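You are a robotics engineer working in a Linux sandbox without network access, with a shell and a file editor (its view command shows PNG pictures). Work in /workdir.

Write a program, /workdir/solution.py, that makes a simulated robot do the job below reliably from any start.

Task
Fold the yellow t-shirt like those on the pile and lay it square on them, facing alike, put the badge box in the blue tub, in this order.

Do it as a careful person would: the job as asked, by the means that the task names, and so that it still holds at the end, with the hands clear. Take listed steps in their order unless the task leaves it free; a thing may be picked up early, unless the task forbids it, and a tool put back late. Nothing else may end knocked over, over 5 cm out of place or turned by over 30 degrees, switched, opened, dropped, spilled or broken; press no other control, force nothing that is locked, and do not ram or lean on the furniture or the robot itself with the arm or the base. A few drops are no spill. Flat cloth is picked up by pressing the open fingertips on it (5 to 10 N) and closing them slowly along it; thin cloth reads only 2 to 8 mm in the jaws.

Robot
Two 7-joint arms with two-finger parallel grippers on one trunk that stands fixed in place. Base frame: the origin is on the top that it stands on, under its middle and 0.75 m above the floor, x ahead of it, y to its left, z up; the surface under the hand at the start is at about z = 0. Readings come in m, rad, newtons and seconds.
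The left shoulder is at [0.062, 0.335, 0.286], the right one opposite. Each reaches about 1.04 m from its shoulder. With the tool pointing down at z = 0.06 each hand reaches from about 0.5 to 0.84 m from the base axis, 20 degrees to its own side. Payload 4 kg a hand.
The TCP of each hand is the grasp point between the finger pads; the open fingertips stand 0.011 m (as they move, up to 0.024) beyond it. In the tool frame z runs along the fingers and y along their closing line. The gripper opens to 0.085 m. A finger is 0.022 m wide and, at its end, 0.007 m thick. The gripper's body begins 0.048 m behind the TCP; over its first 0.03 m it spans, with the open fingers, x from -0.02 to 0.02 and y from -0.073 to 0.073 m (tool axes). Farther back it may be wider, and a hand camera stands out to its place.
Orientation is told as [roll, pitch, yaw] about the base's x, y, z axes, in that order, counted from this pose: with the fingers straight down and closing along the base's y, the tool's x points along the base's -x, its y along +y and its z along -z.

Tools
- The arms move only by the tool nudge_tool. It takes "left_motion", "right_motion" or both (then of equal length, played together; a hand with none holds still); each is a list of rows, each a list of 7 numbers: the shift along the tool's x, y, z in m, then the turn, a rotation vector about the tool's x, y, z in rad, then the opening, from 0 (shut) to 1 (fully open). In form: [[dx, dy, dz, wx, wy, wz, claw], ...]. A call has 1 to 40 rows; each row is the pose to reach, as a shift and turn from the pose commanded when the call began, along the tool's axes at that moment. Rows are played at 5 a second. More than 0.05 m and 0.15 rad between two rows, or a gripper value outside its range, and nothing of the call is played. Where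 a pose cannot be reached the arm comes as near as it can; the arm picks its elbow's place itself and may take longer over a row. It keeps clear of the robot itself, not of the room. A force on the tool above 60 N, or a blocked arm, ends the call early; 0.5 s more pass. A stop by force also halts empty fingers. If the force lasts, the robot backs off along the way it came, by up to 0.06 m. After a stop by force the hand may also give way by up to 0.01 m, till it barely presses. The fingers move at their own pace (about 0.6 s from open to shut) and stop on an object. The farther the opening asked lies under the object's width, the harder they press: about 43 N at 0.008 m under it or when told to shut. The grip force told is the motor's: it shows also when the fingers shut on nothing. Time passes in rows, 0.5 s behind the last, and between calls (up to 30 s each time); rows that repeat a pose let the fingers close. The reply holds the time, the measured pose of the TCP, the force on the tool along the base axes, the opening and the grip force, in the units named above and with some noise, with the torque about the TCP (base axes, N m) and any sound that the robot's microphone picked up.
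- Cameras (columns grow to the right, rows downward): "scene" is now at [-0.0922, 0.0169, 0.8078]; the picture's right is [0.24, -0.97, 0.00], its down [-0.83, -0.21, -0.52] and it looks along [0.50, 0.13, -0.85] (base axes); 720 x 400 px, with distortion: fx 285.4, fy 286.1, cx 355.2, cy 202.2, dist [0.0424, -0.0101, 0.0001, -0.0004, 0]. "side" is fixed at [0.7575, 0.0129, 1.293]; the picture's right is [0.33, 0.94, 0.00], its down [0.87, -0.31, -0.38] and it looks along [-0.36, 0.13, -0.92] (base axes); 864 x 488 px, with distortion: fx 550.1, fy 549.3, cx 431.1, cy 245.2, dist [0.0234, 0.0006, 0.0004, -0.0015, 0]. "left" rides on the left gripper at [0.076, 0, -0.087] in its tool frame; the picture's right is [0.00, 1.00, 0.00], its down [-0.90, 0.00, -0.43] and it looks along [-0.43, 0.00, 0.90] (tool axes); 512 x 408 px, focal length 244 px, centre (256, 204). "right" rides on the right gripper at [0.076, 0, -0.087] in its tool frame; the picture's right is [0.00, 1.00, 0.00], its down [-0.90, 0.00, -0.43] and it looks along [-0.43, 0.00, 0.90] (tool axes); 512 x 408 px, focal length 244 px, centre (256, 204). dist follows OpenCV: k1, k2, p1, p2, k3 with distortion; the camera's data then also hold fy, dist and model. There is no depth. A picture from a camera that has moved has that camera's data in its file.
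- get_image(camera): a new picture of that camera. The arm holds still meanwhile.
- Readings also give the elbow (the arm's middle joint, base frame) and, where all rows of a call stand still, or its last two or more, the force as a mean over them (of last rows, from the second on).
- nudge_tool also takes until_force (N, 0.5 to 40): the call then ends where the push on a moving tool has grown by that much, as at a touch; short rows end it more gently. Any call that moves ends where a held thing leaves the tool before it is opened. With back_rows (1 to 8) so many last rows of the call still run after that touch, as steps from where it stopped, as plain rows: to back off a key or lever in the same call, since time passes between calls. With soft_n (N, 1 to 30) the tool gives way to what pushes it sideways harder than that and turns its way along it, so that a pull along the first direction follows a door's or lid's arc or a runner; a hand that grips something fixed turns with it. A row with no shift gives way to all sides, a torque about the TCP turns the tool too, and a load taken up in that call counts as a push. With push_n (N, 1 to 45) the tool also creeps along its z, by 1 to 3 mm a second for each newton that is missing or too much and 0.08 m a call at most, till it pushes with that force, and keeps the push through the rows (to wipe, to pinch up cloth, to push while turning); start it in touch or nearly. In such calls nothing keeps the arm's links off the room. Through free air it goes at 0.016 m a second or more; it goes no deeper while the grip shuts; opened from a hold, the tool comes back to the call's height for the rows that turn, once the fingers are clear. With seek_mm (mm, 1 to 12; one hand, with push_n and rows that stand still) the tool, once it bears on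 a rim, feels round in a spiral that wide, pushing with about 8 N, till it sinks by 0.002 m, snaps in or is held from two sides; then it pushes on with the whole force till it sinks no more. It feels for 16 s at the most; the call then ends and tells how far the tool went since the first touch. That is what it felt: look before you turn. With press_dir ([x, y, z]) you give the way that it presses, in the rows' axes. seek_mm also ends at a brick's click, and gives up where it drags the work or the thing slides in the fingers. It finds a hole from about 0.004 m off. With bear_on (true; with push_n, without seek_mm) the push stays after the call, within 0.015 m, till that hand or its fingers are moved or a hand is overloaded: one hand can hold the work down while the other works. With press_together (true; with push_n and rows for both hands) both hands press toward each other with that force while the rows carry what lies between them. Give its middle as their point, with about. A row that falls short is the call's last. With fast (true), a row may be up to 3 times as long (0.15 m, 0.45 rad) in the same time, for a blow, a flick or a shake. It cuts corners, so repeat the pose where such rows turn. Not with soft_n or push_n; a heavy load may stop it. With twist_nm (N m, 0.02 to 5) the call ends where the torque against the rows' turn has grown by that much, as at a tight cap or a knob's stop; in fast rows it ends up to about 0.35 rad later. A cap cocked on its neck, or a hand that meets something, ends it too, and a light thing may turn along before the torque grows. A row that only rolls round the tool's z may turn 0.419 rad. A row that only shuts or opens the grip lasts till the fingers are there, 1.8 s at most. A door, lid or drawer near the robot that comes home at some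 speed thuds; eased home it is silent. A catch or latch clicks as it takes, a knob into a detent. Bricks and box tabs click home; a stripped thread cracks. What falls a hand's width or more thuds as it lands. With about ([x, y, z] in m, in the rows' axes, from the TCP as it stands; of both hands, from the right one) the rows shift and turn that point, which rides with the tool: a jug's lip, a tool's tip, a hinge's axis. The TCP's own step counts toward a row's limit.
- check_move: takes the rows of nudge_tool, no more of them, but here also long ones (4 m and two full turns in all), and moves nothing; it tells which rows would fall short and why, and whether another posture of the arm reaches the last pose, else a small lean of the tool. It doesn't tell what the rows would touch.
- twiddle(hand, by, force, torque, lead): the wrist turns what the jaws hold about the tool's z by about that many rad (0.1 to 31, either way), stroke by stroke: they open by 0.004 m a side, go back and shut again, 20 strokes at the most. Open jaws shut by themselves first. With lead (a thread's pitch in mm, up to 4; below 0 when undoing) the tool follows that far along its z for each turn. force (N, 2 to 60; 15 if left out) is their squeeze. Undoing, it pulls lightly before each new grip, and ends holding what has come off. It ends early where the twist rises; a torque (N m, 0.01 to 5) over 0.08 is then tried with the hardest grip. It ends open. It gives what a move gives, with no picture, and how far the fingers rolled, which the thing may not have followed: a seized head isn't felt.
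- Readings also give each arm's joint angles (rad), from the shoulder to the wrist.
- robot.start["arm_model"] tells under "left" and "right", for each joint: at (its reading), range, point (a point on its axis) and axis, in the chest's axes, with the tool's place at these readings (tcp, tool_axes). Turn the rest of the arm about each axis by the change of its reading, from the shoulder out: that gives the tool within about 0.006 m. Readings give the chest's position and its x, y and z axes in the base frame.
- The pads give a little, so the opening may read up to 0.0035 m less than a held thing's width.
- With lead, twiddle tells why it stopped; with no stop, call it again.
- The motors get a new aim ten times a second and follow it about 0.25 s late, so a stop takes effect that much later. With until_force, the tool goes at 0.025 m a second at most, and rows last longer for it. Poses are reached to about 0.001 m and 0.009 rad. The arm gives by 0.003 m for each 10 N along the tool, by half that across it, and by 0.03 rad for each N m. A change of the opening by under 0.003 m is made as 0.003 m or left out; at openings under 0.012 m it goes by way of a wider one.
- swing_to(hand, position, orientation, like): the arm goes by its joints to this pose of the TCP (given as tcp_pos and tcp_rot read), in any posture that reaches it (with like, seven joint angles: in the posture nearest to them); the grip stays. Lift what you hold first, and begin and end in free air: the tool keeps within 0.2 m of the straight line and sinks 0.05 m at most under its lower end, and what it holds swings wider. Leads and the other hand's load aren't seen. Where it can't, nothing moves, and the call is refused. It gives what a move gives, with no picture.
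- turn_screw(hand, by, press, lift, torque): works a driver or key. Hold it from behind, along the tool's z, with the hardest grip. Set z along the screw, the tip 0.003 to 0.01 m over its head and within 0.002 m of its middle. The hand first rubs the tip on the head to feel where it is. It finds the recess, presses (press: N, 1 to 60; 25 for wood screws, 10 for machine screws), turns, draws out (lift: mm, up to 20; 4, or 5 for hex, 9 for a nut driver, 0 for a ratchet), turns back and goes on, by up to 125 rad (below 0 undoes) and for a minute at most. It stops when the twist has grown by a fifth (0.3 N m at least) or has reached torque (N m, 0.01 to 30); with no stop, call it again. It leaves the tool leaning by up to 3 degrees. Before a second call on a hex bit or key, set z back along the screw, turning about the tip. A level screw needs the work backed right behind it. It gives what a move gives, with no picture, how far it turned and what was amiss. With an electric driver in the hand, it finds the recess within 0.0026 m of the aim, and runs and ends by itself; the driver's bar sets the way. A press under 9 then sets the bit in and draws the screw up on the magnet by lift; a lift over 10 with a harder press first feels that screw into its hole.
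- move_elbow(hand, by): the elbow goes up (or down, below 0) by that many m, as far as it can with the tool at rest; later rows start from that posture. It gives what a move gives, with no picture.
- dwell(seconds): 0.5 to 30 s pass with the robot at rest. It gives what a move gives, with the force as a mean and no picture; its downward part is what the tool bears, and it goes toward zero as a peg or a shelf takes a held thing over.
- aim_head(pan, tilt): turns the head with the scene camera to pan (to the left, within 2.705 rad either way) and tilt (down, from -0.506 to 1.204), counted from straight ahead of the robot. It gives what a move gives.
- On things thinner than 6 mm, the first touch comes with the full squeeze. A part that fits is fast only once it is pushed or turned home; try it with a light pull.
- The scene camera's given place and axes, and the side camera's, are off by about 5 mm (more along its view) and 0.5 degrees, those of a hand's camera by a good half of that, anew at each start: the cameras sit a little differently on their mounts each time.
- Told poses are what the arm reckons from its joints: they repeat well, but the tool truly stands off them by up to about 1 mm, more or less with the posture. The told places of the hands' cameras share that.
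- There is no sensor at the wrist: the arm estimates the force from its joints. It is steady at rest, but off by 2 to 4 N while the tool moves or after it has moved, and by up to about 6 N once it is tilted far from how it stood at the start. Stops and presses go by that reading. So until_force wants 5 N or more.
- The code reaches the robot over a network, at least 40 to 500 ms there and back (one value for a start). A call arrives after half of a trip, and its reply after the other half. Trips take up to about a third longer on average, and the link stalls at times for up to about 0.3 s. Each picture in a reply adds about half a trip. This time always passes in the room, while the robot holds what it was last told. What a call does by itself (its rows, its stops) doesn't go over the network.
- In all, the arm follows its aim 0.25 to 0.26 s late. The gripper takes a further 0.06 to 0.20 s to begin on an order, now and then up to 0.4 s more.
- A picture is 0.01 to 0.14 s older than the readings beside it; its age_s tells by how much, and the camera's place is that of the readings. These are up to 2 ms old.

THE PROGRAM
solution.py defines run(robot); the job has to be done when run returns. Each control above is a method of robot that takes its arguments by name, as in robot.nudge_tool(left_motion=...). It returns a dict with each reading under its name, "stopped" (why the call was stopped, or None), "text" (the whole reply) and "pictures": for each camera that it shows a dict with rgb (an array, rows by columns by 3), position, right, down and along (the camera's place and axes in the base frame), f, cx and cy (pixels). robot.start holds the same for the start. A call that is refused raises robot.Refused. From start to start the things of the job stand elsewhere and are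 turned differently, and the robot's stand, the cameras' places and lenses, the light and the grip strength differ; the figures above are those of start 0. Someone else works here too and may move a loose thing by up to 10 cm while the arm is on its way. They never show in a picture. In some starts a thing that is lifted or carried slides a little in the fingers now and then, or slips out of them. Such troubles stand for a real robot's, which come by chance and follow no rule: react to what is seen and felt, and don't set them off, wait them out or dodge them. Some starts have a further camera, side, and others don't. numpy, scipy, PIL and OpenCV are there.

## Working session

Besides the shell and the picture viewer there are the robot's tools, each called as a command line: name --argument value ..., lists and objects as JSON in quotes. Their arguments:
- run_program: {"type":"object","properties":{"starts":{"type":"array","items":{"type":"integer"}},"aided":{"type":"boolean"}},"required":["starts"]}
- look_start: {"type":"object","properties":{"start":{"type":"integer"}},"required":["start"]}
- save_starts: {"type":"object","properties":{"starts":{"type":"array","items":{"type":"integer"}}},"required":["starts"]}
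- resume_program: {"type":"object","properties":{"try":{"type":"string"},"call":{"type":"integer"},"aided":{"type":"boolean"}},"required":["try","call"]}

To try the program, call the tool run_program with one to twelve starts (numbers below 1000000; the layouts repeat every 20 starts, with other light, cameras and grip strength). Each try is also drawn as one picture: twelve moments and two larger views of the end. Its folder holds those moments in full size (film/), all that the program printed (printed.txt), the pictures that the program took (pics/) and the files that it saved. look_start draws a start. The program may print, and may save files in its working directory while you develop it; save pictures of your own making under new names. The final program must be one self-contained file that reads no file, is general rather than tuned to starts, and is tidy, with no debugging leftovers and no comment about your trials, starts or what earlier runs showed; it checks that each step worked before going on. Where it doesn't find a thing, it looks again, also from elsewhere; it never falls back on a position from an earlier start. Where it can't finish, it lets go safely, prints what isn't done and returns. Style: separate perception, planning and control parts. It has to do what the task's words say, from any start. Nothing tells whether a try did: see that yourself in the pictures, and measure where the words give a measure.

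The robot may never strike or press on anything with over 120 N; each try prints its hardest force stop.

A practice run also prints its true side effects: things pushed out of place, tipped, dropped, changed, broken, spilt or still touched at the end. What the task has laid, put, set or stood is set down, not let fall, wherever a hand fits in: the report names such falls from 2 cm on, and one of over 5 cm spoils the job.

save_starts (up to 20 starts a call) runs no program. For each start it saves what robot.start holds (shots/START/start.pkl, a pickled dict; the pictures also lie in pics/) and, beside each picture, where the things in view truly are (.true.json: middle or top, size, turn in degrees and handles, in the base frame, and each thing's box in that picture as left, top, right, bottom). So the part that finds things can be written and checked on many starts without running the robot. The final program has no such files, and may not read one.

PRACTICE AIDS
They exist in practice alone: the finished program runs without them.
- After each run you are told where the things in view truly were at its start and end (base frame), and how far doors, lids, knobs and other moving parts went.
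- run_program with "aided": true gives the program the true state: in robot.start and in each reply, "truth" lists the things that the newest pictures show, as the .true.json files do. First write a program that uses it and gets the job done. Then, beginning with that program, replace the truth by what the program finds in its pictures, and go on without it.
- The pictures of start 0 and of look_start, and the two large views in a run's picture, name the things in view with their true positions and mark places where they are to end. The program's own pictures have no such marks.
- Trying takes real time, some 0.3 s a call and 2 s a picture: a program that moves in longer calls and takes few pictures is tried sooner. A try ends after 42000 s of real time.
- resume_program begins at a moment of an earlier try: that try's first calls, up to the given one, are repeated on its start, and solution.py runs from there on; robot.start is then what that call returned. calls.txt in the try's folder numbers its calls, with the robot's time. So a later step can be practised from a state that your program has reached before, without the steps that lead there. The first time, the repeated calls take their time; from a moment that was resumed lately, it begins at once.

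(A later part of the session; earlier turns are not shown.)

View /workdir/sim/v.png

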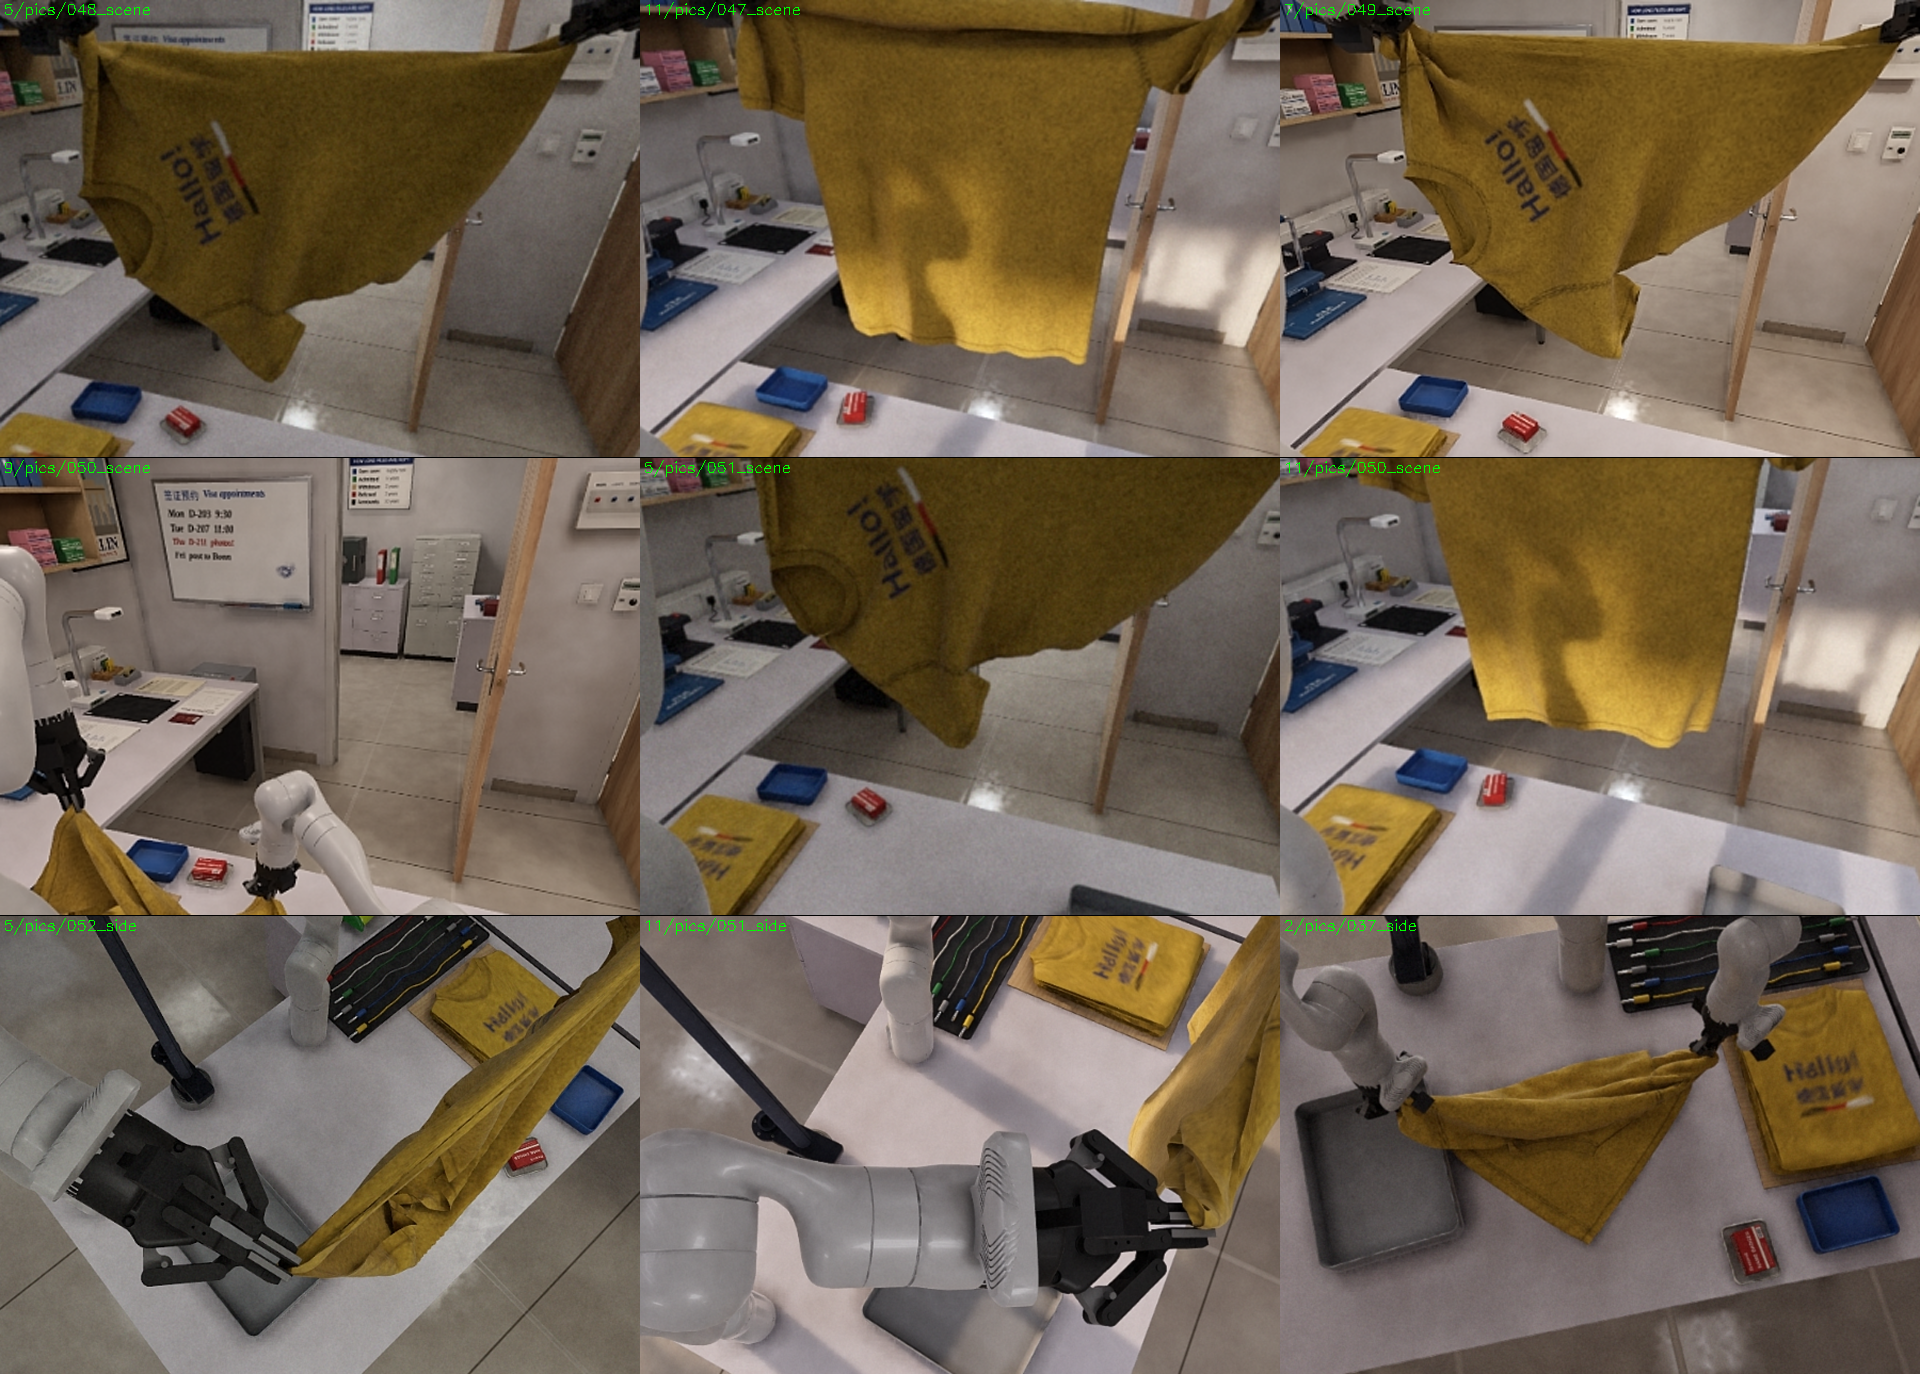

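```bash
cd /workdir; wc -l src/*.py; cat src/a_head.py src/c_planning.py
```

```text
  163 src/a_head.py
  360 src/b_perception.py
  189 src/c_planning.py
  152 src/d_control.py
  190 src/e_desk.py
  263 src/f_shirt.py
 1317 total
"""Fold the yellow t-shirt onto the pile, then put the badge box in the blue tub.

The shirt is lifted and regripped by its lowest point until it hangs from two opposite corners. It
is laid out flat with the print up, and its lower half is folded under. Then it is pinched along one
side fold and let down on the pile in a zigzag, which tucks both sides under. The basket, the pile's
board and the box's tray are slid aside as far as the work needs, and slid back afterwards.

Lengths are in m and angles in degrees, in the base frame, unless said otherwise.
"""
import cv2
import numpy as np
from scipy import ndimage
from scipy.optimize import least_squares, minimize
from scipy.spatial import cKDTree
from scipy.spatial.transform import Rotation

# ================================================================ what is known beforehand

HANDS = ('left', 'right')
OTHER = {'left': 'right', 'right': 'left'}
SIDE = {'left': 1, 'right': -1}
SHOULDER = {hand: np.array([0.06, 0.33 * SIDE[hand], 0.286]) for hand in HANDS}
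HEAD = np.array([-0.16, 0.0, 0.875])
FINGERS_DOWN = np.diag([-1.0, 1.0, -1.0])
OPEN = 0.085
FINGER_WIDTH = 0.022
TIP = 0.024                     # shut fingertips beyond the TCP
CAMERA = np.array([0.076, 0.0, -0.111])     # a hand's camera in the tool's axes, from the fingertips
SIGHT = np.array([-0.2, 0.0, 1.0])          # the middle of what it sees past the fingers
UPPER_ARM, FOREARM, WRIST_TO_TIP = 0.421, 0.314, 0.334
WRIST_REACH = (0.30, 0.705)     # easy distances from shoulder to wrist
WRIST_BEND, WRIST_ROLL = 103.0, 150.0
ROW_TIME = 0.2

TABLE = np.array([[0.0, -0.44], [0.74, 0.92]])      # nearest right and farthest left corner
BASKET = (0.31, 0.24, 0.06)
BOX = (0.075, 0.05, 0.03)
TRAY = (0.105, 0.085, 0.009)
TUB = (0.15, 0.11, 0.035)
FLOOR_THICKNESS = 0.004         # of the tray and the tub
BOARD_MARGIN = 0.017            # the board stands out this far beside the pile

# Half the outline of the flat shirt as (u, v): u from the middle outward, v from the neck downward.
PATTERN = np.array([(0.0, 0.03), (0.04, 0.024), (0.074, 0.0), (0.201, 0.055), (0.367, 0.174),
                    (0.275, 0.298), (0.24, 0.281), (0.232, 0.45), (0.228, 0.675)])
NECK, SLEEVE_TIP, ARMPIT, HEM_CORNER = PATTERN[[2, 4, 6, 8]]
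SHIRT_LENGTH = HEM_CORNER[1]
SLEEVE_GRIP = 0.25              # u at which a sleeve's top edge is pinched


class Trouble(Exception):
    """A step did not work out."""


# ================================================================ geometry

def norm(vector):
    return float(np.linalg.norm(vector))


def unit(vector):
    return np.asarray(vector, float) / (norm(vector) + 1e-12)


def heading(vector):
    return float(np.degrees(np.arctan2(vector[1], vector[0])))


def direction(angle):
    return np.array([np.cos(np.radians(angle)), np.sin(np.radians(angle))])


def wrap(angle, period=360.0):
    return (angle + period / 2) % period - period / 2


def at_height(points, z):
    points = np.asarray(points, float)[..., :2]
    return np.concatenate([points, np.full(points.shape[:-1] + (1,), float(z))], -1)


def along_outline(corners, spacing):
    """Evenly spaced points on a closed polygon."""
    sides = zip(corners, np.roll(corners, -1, 0))
    return np.vstack([np.linspace(a, b, max(1, round(norm(b - a) / spacing)), endpoint=False) for a, b in sides])


class Place:
    """A flat thing's own axes on the table: the first points to `angle`, the second to its left."""

    def __init__(self, x, y, angle):
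        self.origin = np.array([x, y], float)
        self.angle = float(angle)
        self.axes = np.array([direction(angle), direction(angle + 90)])

    def world(self, points):
        return self.origin + np.asarray(points, float) @ self.axes

    def local(self, points):
        return (np.asarray(points, float)[..., :2] - self.origin) @ self.axes.T


class Block(Place):
    """An upright box-shaped thing."""

    def __init__(self, x, y, angle, size, foot=0.0):
        super().__init__(x, y, angle)
        self.size = np.array(size, float)
        self.foot, self.top = foot, foot + size[2]

    def corners(self, margin=0.0):
        return self.world(np.array([(1, 1), (-1, 1), (-1, -1), (1, -1)]) * (self.size[:2] / 2 + margin))

    def vertices(self):
        return np.vstack([at_height(self.corners(), z) for z in (self.foot, self.top)])

    def covers(self, points, margin=0.0):
        return (abs(self.local(points)) < self.size[:2] / 2 + margin).all(-1)


class Warp:
    """Where the points of a spread shirt lie: a gently bent map from (u, v) to the table."""

    def __init__(self, weights):
        self.weights = weights
        self.angle = heading(weights[1])
        self.stretch = float(np.linalg.det(weights[1:3]))

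    @staticmethod
    def terms(points):
        u, v = np.moveaxis(np.asarray(points, float) - ARMPIT * (0, 1), -1, 0)
        return np.stack([np.ones_like(u), u, v, u * v, u * u, v * v], -1)

    def world(self, points):
        return self.terms(points) @ self.weights


def way(place, point, step):
    """The direction on the table of a step from one of the shirt's points."""
    return unit(place.world(point + 0.01 * np.asarray(step)) - place.world(point))


def rigid_copy(shape, points):
    """A shape shifted and turned to lie as near to some points as it can."""
    own, other = ((p - p.mean(0)) @ (1, 1j) for p in (shape, points))
    return Place(*points.mean(0), np.angle(other @ own.conj(), deg=True)).world(shape - shape.mean(0))


def shirt_outline(length=SHIRT_LENGTH, sleeves=True):
    """The flat shirt's outline down to a given length."""
    sleeve = PATTERN[4:6] if sleeves else [(SLEEVE_GRIP, top_edge(SLEEVE_GRIP))]
    half = np.vstack([PATTERN[:4], sleeve, ARMPIT, (side_seam(length), length)])
    return np.vstack([half, half[:0:-1] * (-1, 1)])


def side_seam(v):
    return float(np.interp(v, PATTERN[6:, 1], PATTERN[6:, 0]))


def top_edge(u):
    return float(np.interp(abs(u), PATTERN[:5, 0], PATTERN[:5, 1]))


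# ================================================================ planning
# A waypoint holds the place of the shut fingertips, the azimuth that the fingers point to, their
# dip below level, their roll, and the gap between the jaws. With no roll the jaws close along a
# level line and the camera is on top or on the far side. Yaw is where the camera's side points
# when the tool is set upright; the jaws close across it.

EDGE_GRIP = 0.016               # how far inside the cloth's edge a pinch is set


def tool_axes(azimuth, dip, roll):
    a, d = np.radians([azimuth, dip])
    z = np.array([np.cos(d) * np.cos(a), np.cos(d) * np.sin(a), -np.sin(d)])
    x = np.array([np.sin(d) * np.cos(a), np.sin(d) * np.sin(a), np.cos(d)])
    return np.stack([x, np.cross(z, x), z], 1) @ Rotation.from_rotvec([0, 0, np.radians(roll)]).as_matrix()


def tip_shortfall(gap):
    """How far the fingertips stand back from their shut place at this gap."""
    return float(np.interp(gap, [0.013, 0.029, 0.042, 0.059, 0.072, 0.085], [0, 0.0004, 0.002, 0.005, 0.0083, 0.013]))


def outward(hand, point):
    return heading(np.asarray(point)[:2] - SHOULDER[hand][:2])


def steepest_dip(hand, point, azimuth, lean=125.0):
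    """The dip nearest to upright that keeps the wrist in easy reach, and by how much that fails."""
    dips = np.arange(90 - lean, 90.1 + min(lean, 35), 0.5)
    d = np.radians(dips)
    fingers = np.c_[np.outer(np.cos(d), direction(azimuth)), -np.sin(d)]
    wrists = np.asarray(point) - WRIST_TO_TIP * fingers - SHOULDER[hand]
    reach = np.linalg.norm(wrists, axis=1)
    level = np.linalg.norm(wrists[:, :2], axis=1)
    at_wrist = np.arccos(np.clip((reach ** 2 + FOREARM ** 2 - UPPER_ARM ** 2) / (2 * reach * FOREARM), -1, 1))
    slope = np.arctan2(wrists[:, 2], level) - at_wrist
    forearms = np.c_[wrists[:, :2] * (np.cos(slope) / level)[:, None], np.sin(slope)]
    bend = np.degrees(np.arccos(np.clip((forearms * fingers).sum(1), -1, 1)))
    excess = (np.maximum(np.maximum(reach - WRIST_REACH[1], WRIST_REACH[0] - reach), 0)
              + 0.0035 * np.maximum(bend - WRIST_BEND, 0))
    best = np.argmin(excess * 1e5 + abs(dips - 90))
    return float(dips[best]), float(excess[best])


def upright(hand, point, yaw=None, gap=0.0):
    """The waypoint at a point with the tool as upright as the arm allows."""
    azimuth = outward(hand, point)
    roll = 0.0 if yaw is None else np.clip(azimuth - yaw, -WRIST_ROLL, WRIST_ROLL)
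    return np.array([*point, azimuth, steepest_dip(hand, point, azimuth)[0], roll, gap], float)


def shifted(waypoint, by=(0, 0, 0), gap=None):
    return np.r_[waypoint[:3] + by, waypoint[3:6], waypoint[6] if gap is None else gap]


def easy_yaw(hand, point, yaw, turn=0.0):
    """Of a yaw and its opposite, the one that needs less roll halfway through a coming turn."""
    easiest = outward(hand, point) - turn / 2
    return easiest + wrap(yaw - easiest, 180)


def viewpoint(hand, point, height, yaw=None):
    """The waypoint at a height from which a hand's camera has a point of the table in full sight."""
    def miss(spot):
        waypoint = upright(hand, at_height(spot, height), yaw)
        axes = tool_axes(*waypoint[3:6])
        camera, sight = waypoint[:3] + axes @ CAMERA, axes @ SIGHT
        cramped = max(0.29 - norm(spot - SHOULDER[hand][:2]), 0)
        return norm(point - (camera - sight * camera[2] / sight[2])[:2]) + 10 * cramped

    best = np.asarray(point, float)
    for step in (0.08, 0.08, 0.04, 0.02, 0.01):
        best = min(best + grid((-step, -step), (1.5 * step, 1.5 * step), step).reshape(-1, 2), key=miss)
    return upright(hand, at_height(best, height), yaw, OPEN)


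def touching(hand, point, yaw, gap):
    """The waypoint with both open fingertips just on a level point, as near to a yaw as reach allows."""
    for turn in sorted(range(-90, 91, 10), key=abs):
        azimuth = easy_yaw(hand, point, yaw + turn)
        dip, excess = steepest_dip(hand, point, azimuth, lean=25.0)
        if excess < 0.008:
            fingers = tool_axes(azimuth, dip, 0)[:, 2]
            edge = (0, 0, FINGER_WIDTH / 2 * abs(np.cos(np.radians(dip))))
            return np.array([*(point + tip_shortfall(gap) * fingers + edge), azimuth, dip, azimuth - yaw - turn, gap])
    raise Trouble('a spot on the table is out of reach')


def resample(keys, rows, calm):
    """One key a row along straight legs. `calm` rows are averaged, so hanging cloth does not swing."""
    times = np.r_[0, np.cumsum(rows)]
    count = max(1, int(np.ceil(times[-1] - 1e-6)))
    track = np.array([np.interp(np.linspace(0, times[-1], count + 1)[1:], times, column) for column in keys.T]).T
    padded = np.vstack([keys[:1]] * (calm - 1) + [track] + [keys[-1:]] * (calm - 1))
    return np.array([padded[i:i + calm].mean(0) for i in range(count + calm - 1)])


class Hold:
    """Two hands that keep a line of cloth taut.

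    A stance is the line's middle and its heading from the right hand to the left one. `twist` is
    each tool's yaw from that heading.
    """

    def __init__(self, waypoints):
        left, right = waypoints['left'], waypoints['right']
        self.stance = np.r_[(left[:3] + right[:3]) / 2, wrap(heading(left - right) - 90) + 90]
        self.span = norm((left - right)[:2])
        self.twist = {hand: waypoints[hand][3] - waypoints[hand][5] - self.stance[3] for hand in HANDS}

    def waypoints(self, stance, wider=0.0):
        half = np.r_[direction(stance[3]), 0] * (self.span + wider) / 2
        return {hand: upright(hand, stance[:3] + SIDE[hand] * half, stance[3] + self.twist[hand]) for hand in HANDS}

    def tracks(self, stances, speed, calm):
        keys = np.array([self.stance, *stances], float)
        steps = np.diff(keys, axis=0)
        travel = np.linalg.norm(steps[:, :3], axis=1) + abs(np.radians(steps[:, 3])) * max(self.span / 2, 0.25)
        rows = [self.waypoints(stance) for stance in resample(keys, travel / (speed * ROW_TIME) + 1e-6, calm)]
        return {hand: np.array([row[hand] for row in rows]) for hand in HANDS}


def hanging_pose(hand, z):
    """Where one hand holds the shirt up, in sight of the head and in reach of the other hand."""
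    point, azimuth = (0.60, 0.08 * SIDE[hand], z), -45.0 * SIDE[hand]
    return np.array([*point, azimuth, steepest_dip(hand, point, azimuth)[0], 0.0, 0.0])


def reaching_in(hand, point, back, gap):
    """The level pose, camera down and some way back from a point, in which a hand takes hanging cloth."""
    azimuth = -65.0 * SIDE[hand]
    return np.array([*(point - back * np.r_[direction(azimuth), 0]), azimuth, 0.0, -180.0 * SIDE[hand], gap])


def wheel(start, end, riser):
    """Legs that turn the line between two grips over, without slack or strain; `riser` goes up."""
    sinker = OTHER[riser]
    lines = [pose[riser][:3] - pose[sinker][:3] for pose in (start, end)]
    angles = [np.arctan2(line[1] * SIDE[riser], -line[2]) for line in lines]
    legs = []
    for share in np.linspace(0, 1, 5)[1:]:
        leg = {hand: start[hand] + share * (end[hand] - start[hand]) for hand in HANDS}
        middle = (leg[riser][:3] + leg[sinker][:3]) / 2
        angle = np.interp(share, (0, 1), angles)
        half = np.interp(share, (0, 1), [norm(line[1:]) / 2 for line in lines])
        for hand, sign in ((riser, 1), (sinker, -1)):
            leg[hand][1:3] = middle[1:] + sign * half * np.array([np.sin(angle) * SIDE[riser], -np.cos(angle)])
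            leg[hand][4] = min(leg[hand][4], steepest_dip(hand, leg[hand][:3], leg[hand][3])[0])
        legs.append(leg)
    return legs


def sleeve_spot(cloth, place, side):
    """Where to pinch a sleeve's top edge, and the yaw that closes the jaws along that edge."""
    point = np.array([side * SLEEVE_GRIP, top_edge(SLEEVE_GRIP)])
    rise, run = SLEEVE_TIP - PATTERN[3]
    out = way(place, point, (side * run, -rise))
    return cloth.edge(place.world(point), out, 0.07) - EDGE_GRIP * out, heading(out)


def hem_spot(cloth, place, side):
    """Where to pinch a hem corner, and the yaw that closes the jaws along the hem."""
    point = (HEM_CORNER - (0.034, 0.034)) * (side, 1)
    along, across = way(place, point, (0, 1)), way(place, point, (side, 0))
    spot = cloth.edge(place.world(point), across, 0.06) - 0.034 * across
    return cloth.edge(spot, along, 0.06) - EDGE_GRIP * along, heading(along)


def seam_spot(cloth, place, side, v):
    """Where to pinch a side seam, and the yaw that closes the jaws along it."""
    point = np.array([side * side_seam(v), v])
    across = direction(heading(way(place, point, (0, 1))) - 90 * side)
    return cloth.edge(place.world(point), across) - EDGE_GRIP * across, heading(across)


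def zigzag(pile, grips):
    """Stances that let the half-folded shirt down on the pile with both sides tucked under.

    `grips` are the two pinches in the shirt's own coordinates. The long side hangs lowest: its sleeve
    lands first and is laid out to the pile's edge, then the hands come back over it.
    """
    target = Place(*pile.world((-pile.size[0] / 2, 0)), pile.angle - 90)
    u, v = np.mean(grips, 0)
    edge = pile.size[1] / 2
    hanging = u + SLEEVE_TIP[0]
    path = [(SLEEVE_TIP[0] - 2 * edge, hanging + 0.03), (SLEEVE_TIP[0] - 2 * edge, hanging),
            (-edge - 0.01, u + edge - 0.045), (0.0, u - 0.02), (edge - 0.025, 0.02), (edge - 0.02, 0.012)]
    return [np.r_[target.world((across, v)), pile.top + height, wrap(pile.angle - 90) + 90] for across, height in path]
```

```bash
cd /workdir; cat src/b_perception.py
```

```text
# ================================================================ perception

CELL = 0.002
PRINT = Block(0.0, 0.21, 0.0, (0.14, 0.12, 0.0))       # on the shirt's front, in (u, v)
EDGE_DROP = 0.014               # the rounded edges of a folded shirt lie this far under its top


def yellowness(rgb):
    r, g, b = np.moveaxis(rgb, -1, 0)
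    return (np.minimum(r, g) - b) / (np.maximum(r, g) + 10) * (g < 1.1 * r)


def is_yellow(rgb):
    return yellowness(rgb) > 0.3


def is_red(rgb):
    r, g, b = np.moveaxis(rgb, -1, 0)
    return (r > 1.7 * g + 8) & (r > 1.6 * b + 8) & (g - b < 0.3 * (r - b))


def is_blue(rgb):
    r, g, b = np.moveaxis(rgb, -1, 0)
    return (b > 1.7 * r + 8) & (b > 1.15 * g)


def largest_patch(mask, least=1):
    """The largest connected patch of a mask; empty if it has fewer than `least` cells."""
    labels, count = ndimage.label(mask)
    sizes = np.bincount(labels.ravel(), minlength=2)[1:]
    return labels == (1 + sizes.argmax() if count and sizes.max() >= least else -1)


def grid(low, high, cell):
    """Points of the table's plane, indexed by x and then y."""
    return np.stack(np.meshgrid(*(np.arange(a, b, cell) for a, b in zip(low, high)), indexing='ij'), -1)


def fill_polygon(shape, corners):
    """A mask of the polygon whose corners are given as (row, column)."""
    mask = np.zeros(shape, np.uint8)
    cv2.fillPoly(mask, [np.rint(corners[:, ::-1] * 16).astype(np.int32)], 1, shift=4)
    return mask > 0


def overlap(a, b):
    return (a & b).sum() / max((a | b).sum(), 1)


class View:
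    """A picture with its camera. `clear` tells the pixels that no limb hides.

    For a camera on a hand, `gap` is the opening of that hand's fingers.
    """

    def __init__(self, picture, limbs, gap=None):
        self.on_hand = gap is not None
        self.rgb = cv2.GaussianBlur(np.asarray(picture['rgb'], np.float32), (0, 0), 0.7)
        self.position = np.array(picture['position'], float)
        self.axes = np.array([picture['right'], picture['down'], picture['along']], float)
        self.focal = np.array([picture['f'], picture.get('fy', picture['f'])], float)
        self.centre = np.array([picture['cx'], picture['cy']], float)
        self.distortion = np.array(picture.get('dist', np.zeros(5)), float)
        height, width = self.rgb.shape[:2]
        pixels = np.dstack(np.meshgrid(np.arange(1.5, width, 4), np.arange(1.5, height, 4)))
        flat = cv2.undistortPoints(((pixels - self.centre) / self.focal).reshape(-1, 1, 2), np.eye(3), self.distortion)
        across, down = np.moveaxis(flat.reshape(pixels.shape), -1, 0)
        rays = np.dstack([across, down, np.ones_like(down)]) @ self.axes
        rays /= np.linalg.norm(rays, axis=-1, keepdims=True)
        hidden = np.zeros(down.shape, bool)
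        if self.on_hand:
            hidden = (down > 0.115) & ((abs(across) > 3.6 * gap - 0.03) | (down > 0.5))
        for a, b, radius in limbs:
            for offset in np.linspace(a, b, 12) - self.position:
                hidden |= rays @ offset > np.sqrt(max(offset @ offset - radius ** 2, 0))
        self.clear = cv2.resize(np.uint8(~hidden), (width, height), interpolation=cv2.INTER_NEAREST)

    def project(self, points):
        local = (np.asarray(points, float) - self.position) @ self.axes.T
        x, y = np.moveaxis(np.clip(local[..., :2] / np.maximum(local[..., 2:], 1e-6), -20, 20), -1, 0)
        k1, k2, p1, p2, k3 = self.distortion
        square = np.minimum(x * x + y * y, 3.5)
        gain = 1 + square * (k1 + square * (k2 + square * k3))
        return np.stack([x * gain + 2 * p1 * x * y + p2 * (square + 2 * x * x),
                         y * gain + 2 * p2 * x * y + p1 * (square + 2 * y * y)], -1) * self.focal + self.centre

    def sample(self, points, image=None):
        """The picture's colours, or another image's values, at a two-dimensional array of points."""
        pixels = self.project(points).astype(np.float32)
        return cv2.remap(self.rgb if image is None else image, pixels, None, cv2.INTER_LINEAR)

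    def sees(self, points):
        return self.sample(points, self.clear.astype(np.float32)) > 0.99

    def without(self, block):
        """The picture with a block blacked out."""
        rim = along_outline(block.corners(0.012), 0.02)
        points = np.vstack([at_height(rim, z) for z in (block.foot, block.top + 0.012)])
        points = points[(points - self.position) @ self.axes[2] > 0.05]
        if len(points) < 3:
            return self.rgb
        hull = cv2.convexHull(self.project(points).astype(np.float32))[:, 0]
        return self.rgb * ~fill_polygon(self.clear.shape, hull[:, ::-1])[..., None]


# ---------------------------------------------------------------- rigid things

def find_block(view, colour, size, foot, zone):
    """Fit a block's silhouette to the largest patch of a colour within a zone of the table, or None."""
    points = grid(*zone, CELL)
    tops = at_height(points, foot + size[2])
    coloured = colour(view.sample(tops)) & view.sees(tops)
    closed = ndimage.binary_closing(np.pad(coloured, 6), iterations=5)[6:-6, 6:-6]
    patch = largest_patch(ndimage.binary_opening(closed, iterations=5), 0.3 * size[0] * size[1] / CELL ** 2)
    if not patch.any():
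        return None
    patch = ndimage.binary_dilation(patch, iterations=3) & coloured
    hull = cv2.convexHull(points[patch].astype(np.float32))[:, 0]
    normals = direction(np.arange(0, 360, 5)).T
    extents = (hull @ normals.T).max(0) + CELL / 2

    def misfit(p):
        rays = Block(*p[:3], size, foot).vertices() - view.position
        seen = view.position[:2] + rays[:, :2] * (foot + size[2] - view.position[2]) / rays[:, 2:]
        return (seen @ normals.T).max(0) - p[3] - extents     # p[3] allows for blur and round corners

    best = min((least_squares(misfit, [*hull.mean(0), angle, 0], loss='soft_l1', f_scale=0.002, x_scale='jac')
                for angle in (-60, 0, 60)), key=lambda result: result.cost)
    found = Block(*best.x[:2], wrap(best.x[2], 180), size, foot)
    whole = view.sees(at_height(found.corners(0.004), found.top)[None]).all()
    return found if whole and np.median(abs(best.fun)) < 0.004 and abs(best.x[3]) < 0.09 * size[0] else None


def find_rim(view, size, near, reach, angles):
    """The rectangular rim near a point along which the picture gets darker inward, or None."""
    cell = 0.003 if size[0] > 0.2 else 0.0015
    extent = reach + norm(size[:2]) / 2 + 0.01
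    points = at_height(grid(near - extent, near + extent, cell), size[2])
    shade = np.log(view.sample(points).max(-1) + 10)
    slopes = [ndimage.gaussian_filter(shade, 1.0, order=order) for order in ((1, 0), (0, 1))]
    usable = ndimage.binary_erosion(view.sees(points), iterations=3) & ~ndimage.binary_dilation(
        is_red(view.sample(points)) | is_yellow(view.sample(points)), iterations=3)
    steps = np.arange(-reach, reach + 1e-9, cell)
    first = int(round((extent - reach) / cell))
    best = (0.0, None)
    for angle in angles:
        corners = Block(0, 0, angle, size).corners(-cell)
        scores = []
        for a, b in zip(corners, np.roll(corners, -1, 0)):
            outward = unit(a + b)
            slope = (slopes[0] * outward[0] + slopes[1] * outward[1]) * usable
            edge = np.maximum(slope / (abs(slope) + 0.06), -0.1)
            cells = np.rint(np.linspace(0.88 * a + 0.12 * b, 0.12 * a + 0.88 * b, 20) / cell).astype(int) + first
            scores.append(np.mean([edge[i:i + len(steps), j:j + len(steps)] for i, j in cells], 0))
        score = np.mean(scores, 0)
        i, j = np.unravel_index(score.argmax(), score.shape)
        if score[i, j] > best[0]:
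            best = (score[i, j], Block(near[0] + steps[i], near[1] + steps[j], angle, size))
    return best[1] if best[0] > 0.3 else None


def find_pile(view, zone, top):
    """The rectangle round the folded shirts, with its first axis from the collar to the fold, or None."""
    points = grid(*zone, CELL)
    edges = at_height(points, top - EDGE_DROP)
    yellow = ndimage.binary_opening(is_yellow(view.sample(edges)) & view.sees(edges), iterations=3)
    patch = ndimage.binary_fill_holes(largest_patch(yellow, 0.04 / CELL ** 2))
    if not patch.any():
        return None
    centre, sides, angle = cv2.minAreaRect(points[patch].astype(np.float32))
    pile = Block(*centre, angle + 90 * (sides[1] > sides[0]), (max(sides) + CELL, min(sides) + CELL, top))
    whole = view.sees(at_height(pile.corners(0.004), top - EDGE_DROP)[None]).all()
    marks = find_print(view, pile)
    if not whole or marks is None or patch.sum() * CELL ** 2 < 0.8 * sides[0] * sides[1]:
        return None
    lettering, stripe = pile.local(marks)
    return Block(*centre, wrap(pile.angle + 180 * (stripe[0] < lettering[0])), pile.size)


def find_print(view, pile):
    """The middles of the topmost print and of the red stripe under its lettering, or None."""
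    points = pile.world(grid(-0.36 * pile.size[:2], 0.36 * pile.size[:2], CELL))
    colours = view.sample(at_height(points, pile.top))
    ink = ndimage.binary_opening(~is_yellow(colours))
    stripe = largest_patch(colours[..., 0] > 1.9 * colours[..., 1], 10)
    return np.array([points[ink].mean(0), points[stripe].mean(0)]) if ink.any() and stripe.any() else None


# ---------------------------------------------------------------- the hanging shirt

def hanging_cloth(view, grip, pile):
    """The points that look like cloth on the upright plane through a grip that faces the camera."""
    across = direction(heading(grip - view.position) + 90)
    plane = grid((-0.25, 0.04), (0.25, grip[2]), 0.003)
    points = np.dstack([grip[:2] + plane[..., :1] * across, plane[..., 1]])
    return points[largest_patch(ndimage.binary_opening(is_yellow(view.sample(points, view.without(pile)))), 60)]


def lowest_part(cloth, rise):
    """The middle of the lowest lobe of hanging cloth, `rise` above its end."""
    end = cloth[cloth[:, 2] < cloth[:, 2].min() + 0.004].mean(0)
    level = cloth[abs(cloth[:, 2] - end[2] - rise) < 0.004]
    apart = np.linalg.norm(level - end, axis=1)
    return level[apart < apart.min() + 0.012].mean(0)


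def hanging_tip(level_view, head_view, grip, pile, rise):
    """Where to grip the lowest lobe: a level view gives the line to it, the head how far along."""
    cloth = hanging_cloth(level_view, grip, pile)
    if not len(cloth):
        return None
    spot = lowest_part(cloth, rise)
    offsets = np.arange(-0.14, 0.14, 0.002)
    line = spot + np.outer(offsets, unit(spot - level_view.position))
    for slack in (0.0, 0.01, 0.025):
        hits = is_yellow(head_view.sample(line[None] + (0, 0, slack), head_view.without(pile)))
        run = np.flatnonzero(largest_patch(hits[0], 4))
        if len(run):
            return line[min((run[0] + run[-1]) // 2, run[0] + 12)]
    return None


# ---------------------------------------------------------------- the shirt on the table

class Cloth:
    """The shirt on the table as seen from above, each spot taken from the best view of it."""

    def __init__(self, views, pile, height=0.004):
        self.points = grid(*TABLE, CELL)
        points = at_height(self.points, height)
        colours = np.zeros(points.shape, np.float32)
        coarseness = np.full(points.shape[:2], np.inf)
        for view in views:
            distance = np.linalg.norm(points - view.position, axis=-1) * (1 if view.on_hand else 10)
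            better = view.sees(points) & (distance < coarseness)
            colours[better] = view.sample(points, view.without(pile))[better]
            coarseness[better] = distance[better]
        self.seen = np.isfinite(coarseness)
        yellow = ndimage.binary_opening(is_yellow(colours), iterations=2)
        self.mask = ndimage.binary_fill_holes(largest_patch(yellow, 0.004 / CELL ** 2))
        self.ink = ndimage.binary_opening(self.mask & ~yellow & self.seen)
        self.area = self.mask.sum() * CELL ** 2
        outside = np.pad(self.seen & ~self.mask, 1)
        self.outside_by = CELL * (ndimage.distance_transform_edt(~self.mask)
                                  - ndimage.distance_transform_edt(~outside)[1:-1, 1:-1])
        self.sure = ndimage.binary_erosion(self.seen, iterations=3)

    def _read(self, layer, points):
        cells = (np.asarray(points, float) - TABLE[0]) / CELL
        return ndimage.map_coordinates(layer, np.atleast_2d(cells).T, output=float, order=1, mode='nearest')

    def distance(self, points):
        """How far points lie outside the cloth; negative on it."""
        return self._read(self.outside_by, points)

    def thickest_spot(self):
        return self.points.reshape(-1, 2)[ndimage.distance_transform_edt(self.mask).argmax()]

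    def edge(self, point, outward, reach=0.06):
        """Where the cloth ends on the way outward through a point."""
        line = point + np.outer(np.arange(reach, -reach, -0.001), outward)
        return line[np.argmax(np.r_[self.distance(line)[:-1] < 0, True])]

    def cover(self, polygons, step=1):
        """The seen cells that polygons cover, on every `step`-th cell."""
        seen = self.seen[::step, ::step]
        masks = [fill_polygon(seen.shape, (polygon - TABLE[0]) / (CELL * step)) for polygon in polygons]
        return np.any(masks, 0) & seen

    def match(self, polygons):
        return overlap(self.cover(polygons, 3), self.mask[::3, ::3])

    def _bend(self, angle, length):
        """Bend the shirt's outline onto the cloth's edge, starting from a given angle."""
        def marked(points, normals):
            return np.c_[points, 0.03 * normals]

        def facing(points):
            steps = np.roll(points, -1, 0) - np.roll(points, 1, 0)
            return np.c_[steps[:, 1], -steps[:, 0]] / np.linalg.norm(steps, axis=1)[:, None]

        rim = max(cv2.findContours(self.mask.view(np.uint8), cv2.RETR_EXTERNAL, cv2.CHAIN_APPROX_NONE)[0], key=len)
        cells = tuple(rim[::5, 0, ::-1].T)
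        edge, normals = (layer[self.sure[cells]] for layer in (self.points[cells], facing(self.points[cells])))
        edge_tree = cKDTree(marked(edge, normals))
        trunk, full = (along_outline(shirt_outline(length, sleeves), 0.01) for sleeves in (False, True))
        firm = np.flatnonzero((abs(trunk[:, 0]) < ARMPIT[0] - 0.01) | (trunk[:, 1] > ARMPIT[1]))
        terms, anchors = Warp.terms(np.vstack([trunk, full])), np.kron(Warp.terms(trunk), np.eye(2))
        spots = Place(*self.points[self.mask].mean(0), angle).world(np.vstack([trunk, full]) - full.mean(0))
        for scale, stiffness in np.geomspace((0.06, 1.0), (0.008, 0.2), 24):
            marks = marked(spots, np.vstack([facing(part) for part in np.split(spots, [len(trunk)])]))
            shown = firm[self._read(self.sure.view(np.uint8), spots[firm]) > 0.5]
            (to_edge, partners), (to_outline, owners) = edge_tree.query(marks[shown]), cKDTree(marks).query(edge_tree.data)
            own, seen = np.r_[shown, owners], np.r_[partners, np.arange(len(edge))]
            pulls = normals[seen] / np.hypot(1, np.r_[to_edge, to_outline] / scale)[:, None]
            rows = (terms[own][:, :, None] * pulls[:, None]).reshape(len(own), -1)
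            goals = np.r_[(edge[seen] * pulls).sum(1), stiffness * rigid_copy(trunk, spots[:len(trunk)]).ravel()]
            weights = np.linalg.lstsq(np.vstack([rows, stiffness * anchors]), goals, rcond=None)[0].reshape(-1, 2)
            spots = terms @ weights
        return Warp(weights)

    def find(self, length):
        """The best fit of the shirt down to a given length, and its match; sleeves may lie anyhow."""
        fits = []
        for angle in (0, 180):
            warp = self._bend(angle, length)
            trunk, full = (self.cover([warp.world(along_outline(shirt_outline(length, sleeves), 0.03))])
                           for sleeves in (False, True))
            fits.append((warp, overlap(trunk, self.mask & (trunk | ~full))))
        return max(fits, key=lambda fit: fit[1] - 0.2 * abs(fit[0].stretch - 1) + 0.1 * self.shows_print(fit[0]))

    def shows_print(self, place):
        return (self.ink & self.cover([place.world(PRINT.corners(0.03))])).sum() * CELL ** 2 > 0.0015


def assess(cloth, pile):
    """How the shirt lies, and its place: 'halved', 'flat' (print up), 'open' (spread somehow) or 'heap'."""
    if cloth.area < 0.12:
        return 'heap', None
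    place, match = cloth.find(pile.size[0])
    if match > 0.88 and 0.8 < place.stretch < 1.15 and cloth.shows_print(place) and abs(wrap(place.angle)) < 25:
        return 'halved', place
    place, match = cloth.find(SHIRT_LENGTH)
    if match < 0.82 or place.stretch < 0.65 or abs(wrap(place.angle, 180)) > 30:
        return 'heap', None
    return 'flat' if match > 0.9 and place.stretch > 0.78 and cloth.shows_print(place) else 'open', place


def doubled_outline(place, point, line):
    """The two leaves of a shirt that is folded along a line through a point toward the line's right."""
    outline = place.world(along_outline(shirt_outline(), 0.02))
    leftward = direction(line + 90)
    offset = ((outline - point) @ leftward)[:, None]
    return [outline - np.maximum(offset, 0) * leftward, outline - (offset + np.maximum(offset, 0)) * leftward]


def find_doubled_shirt(cloth, grips):
    """Fit a shirt that lies folded beyond the line between two grips, one of them on a hem corner.

    Gives the match, the hand at the hem, the angle between that corner's side seam and the fold, and
    the places of the leaf with that seam and of the other leaf.
    """
    line = heading(grips['left'] - grips['right'])
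    fits = []
    for hand in HANDS:
        def leaf(p, flip=1):
            side = SIDE[hand] * flip
            corner = Place(*grips[hand][:2], line).world(p[:2] * (0.001, 0.001 * flip))
            angle = line - 90 * SIDE[hand] + side * p[2]
            return Place(*Place(*corner, angle).world((0.015 - HEM_CORNER) * (side, 1)), angle)

        def mismatch(p):
            return (norm(p[:2]) / 150) ** 2 - cloth.match(doubled_outline(leaf(p), grips[hand][:2], line))

        start = min((np.array([0.0, 0.0, angle]) for angle in range(0, 61, 5)), key=mismatch)
        best = minimize(mismatch, start, method='Nelder-Mead',
                        options={'initial_simplex': start + np.vstack([np.zeros(3), np.diag([20, 20, 4])]),
                                 'xatol': 1, 'fatol': 0.002})
        fits.append((-best.fun, hand, best.x[2], leaf(best.x), leaf(best.x, -1)))
    return max(fits, key=lambda fit: fit[0])
```

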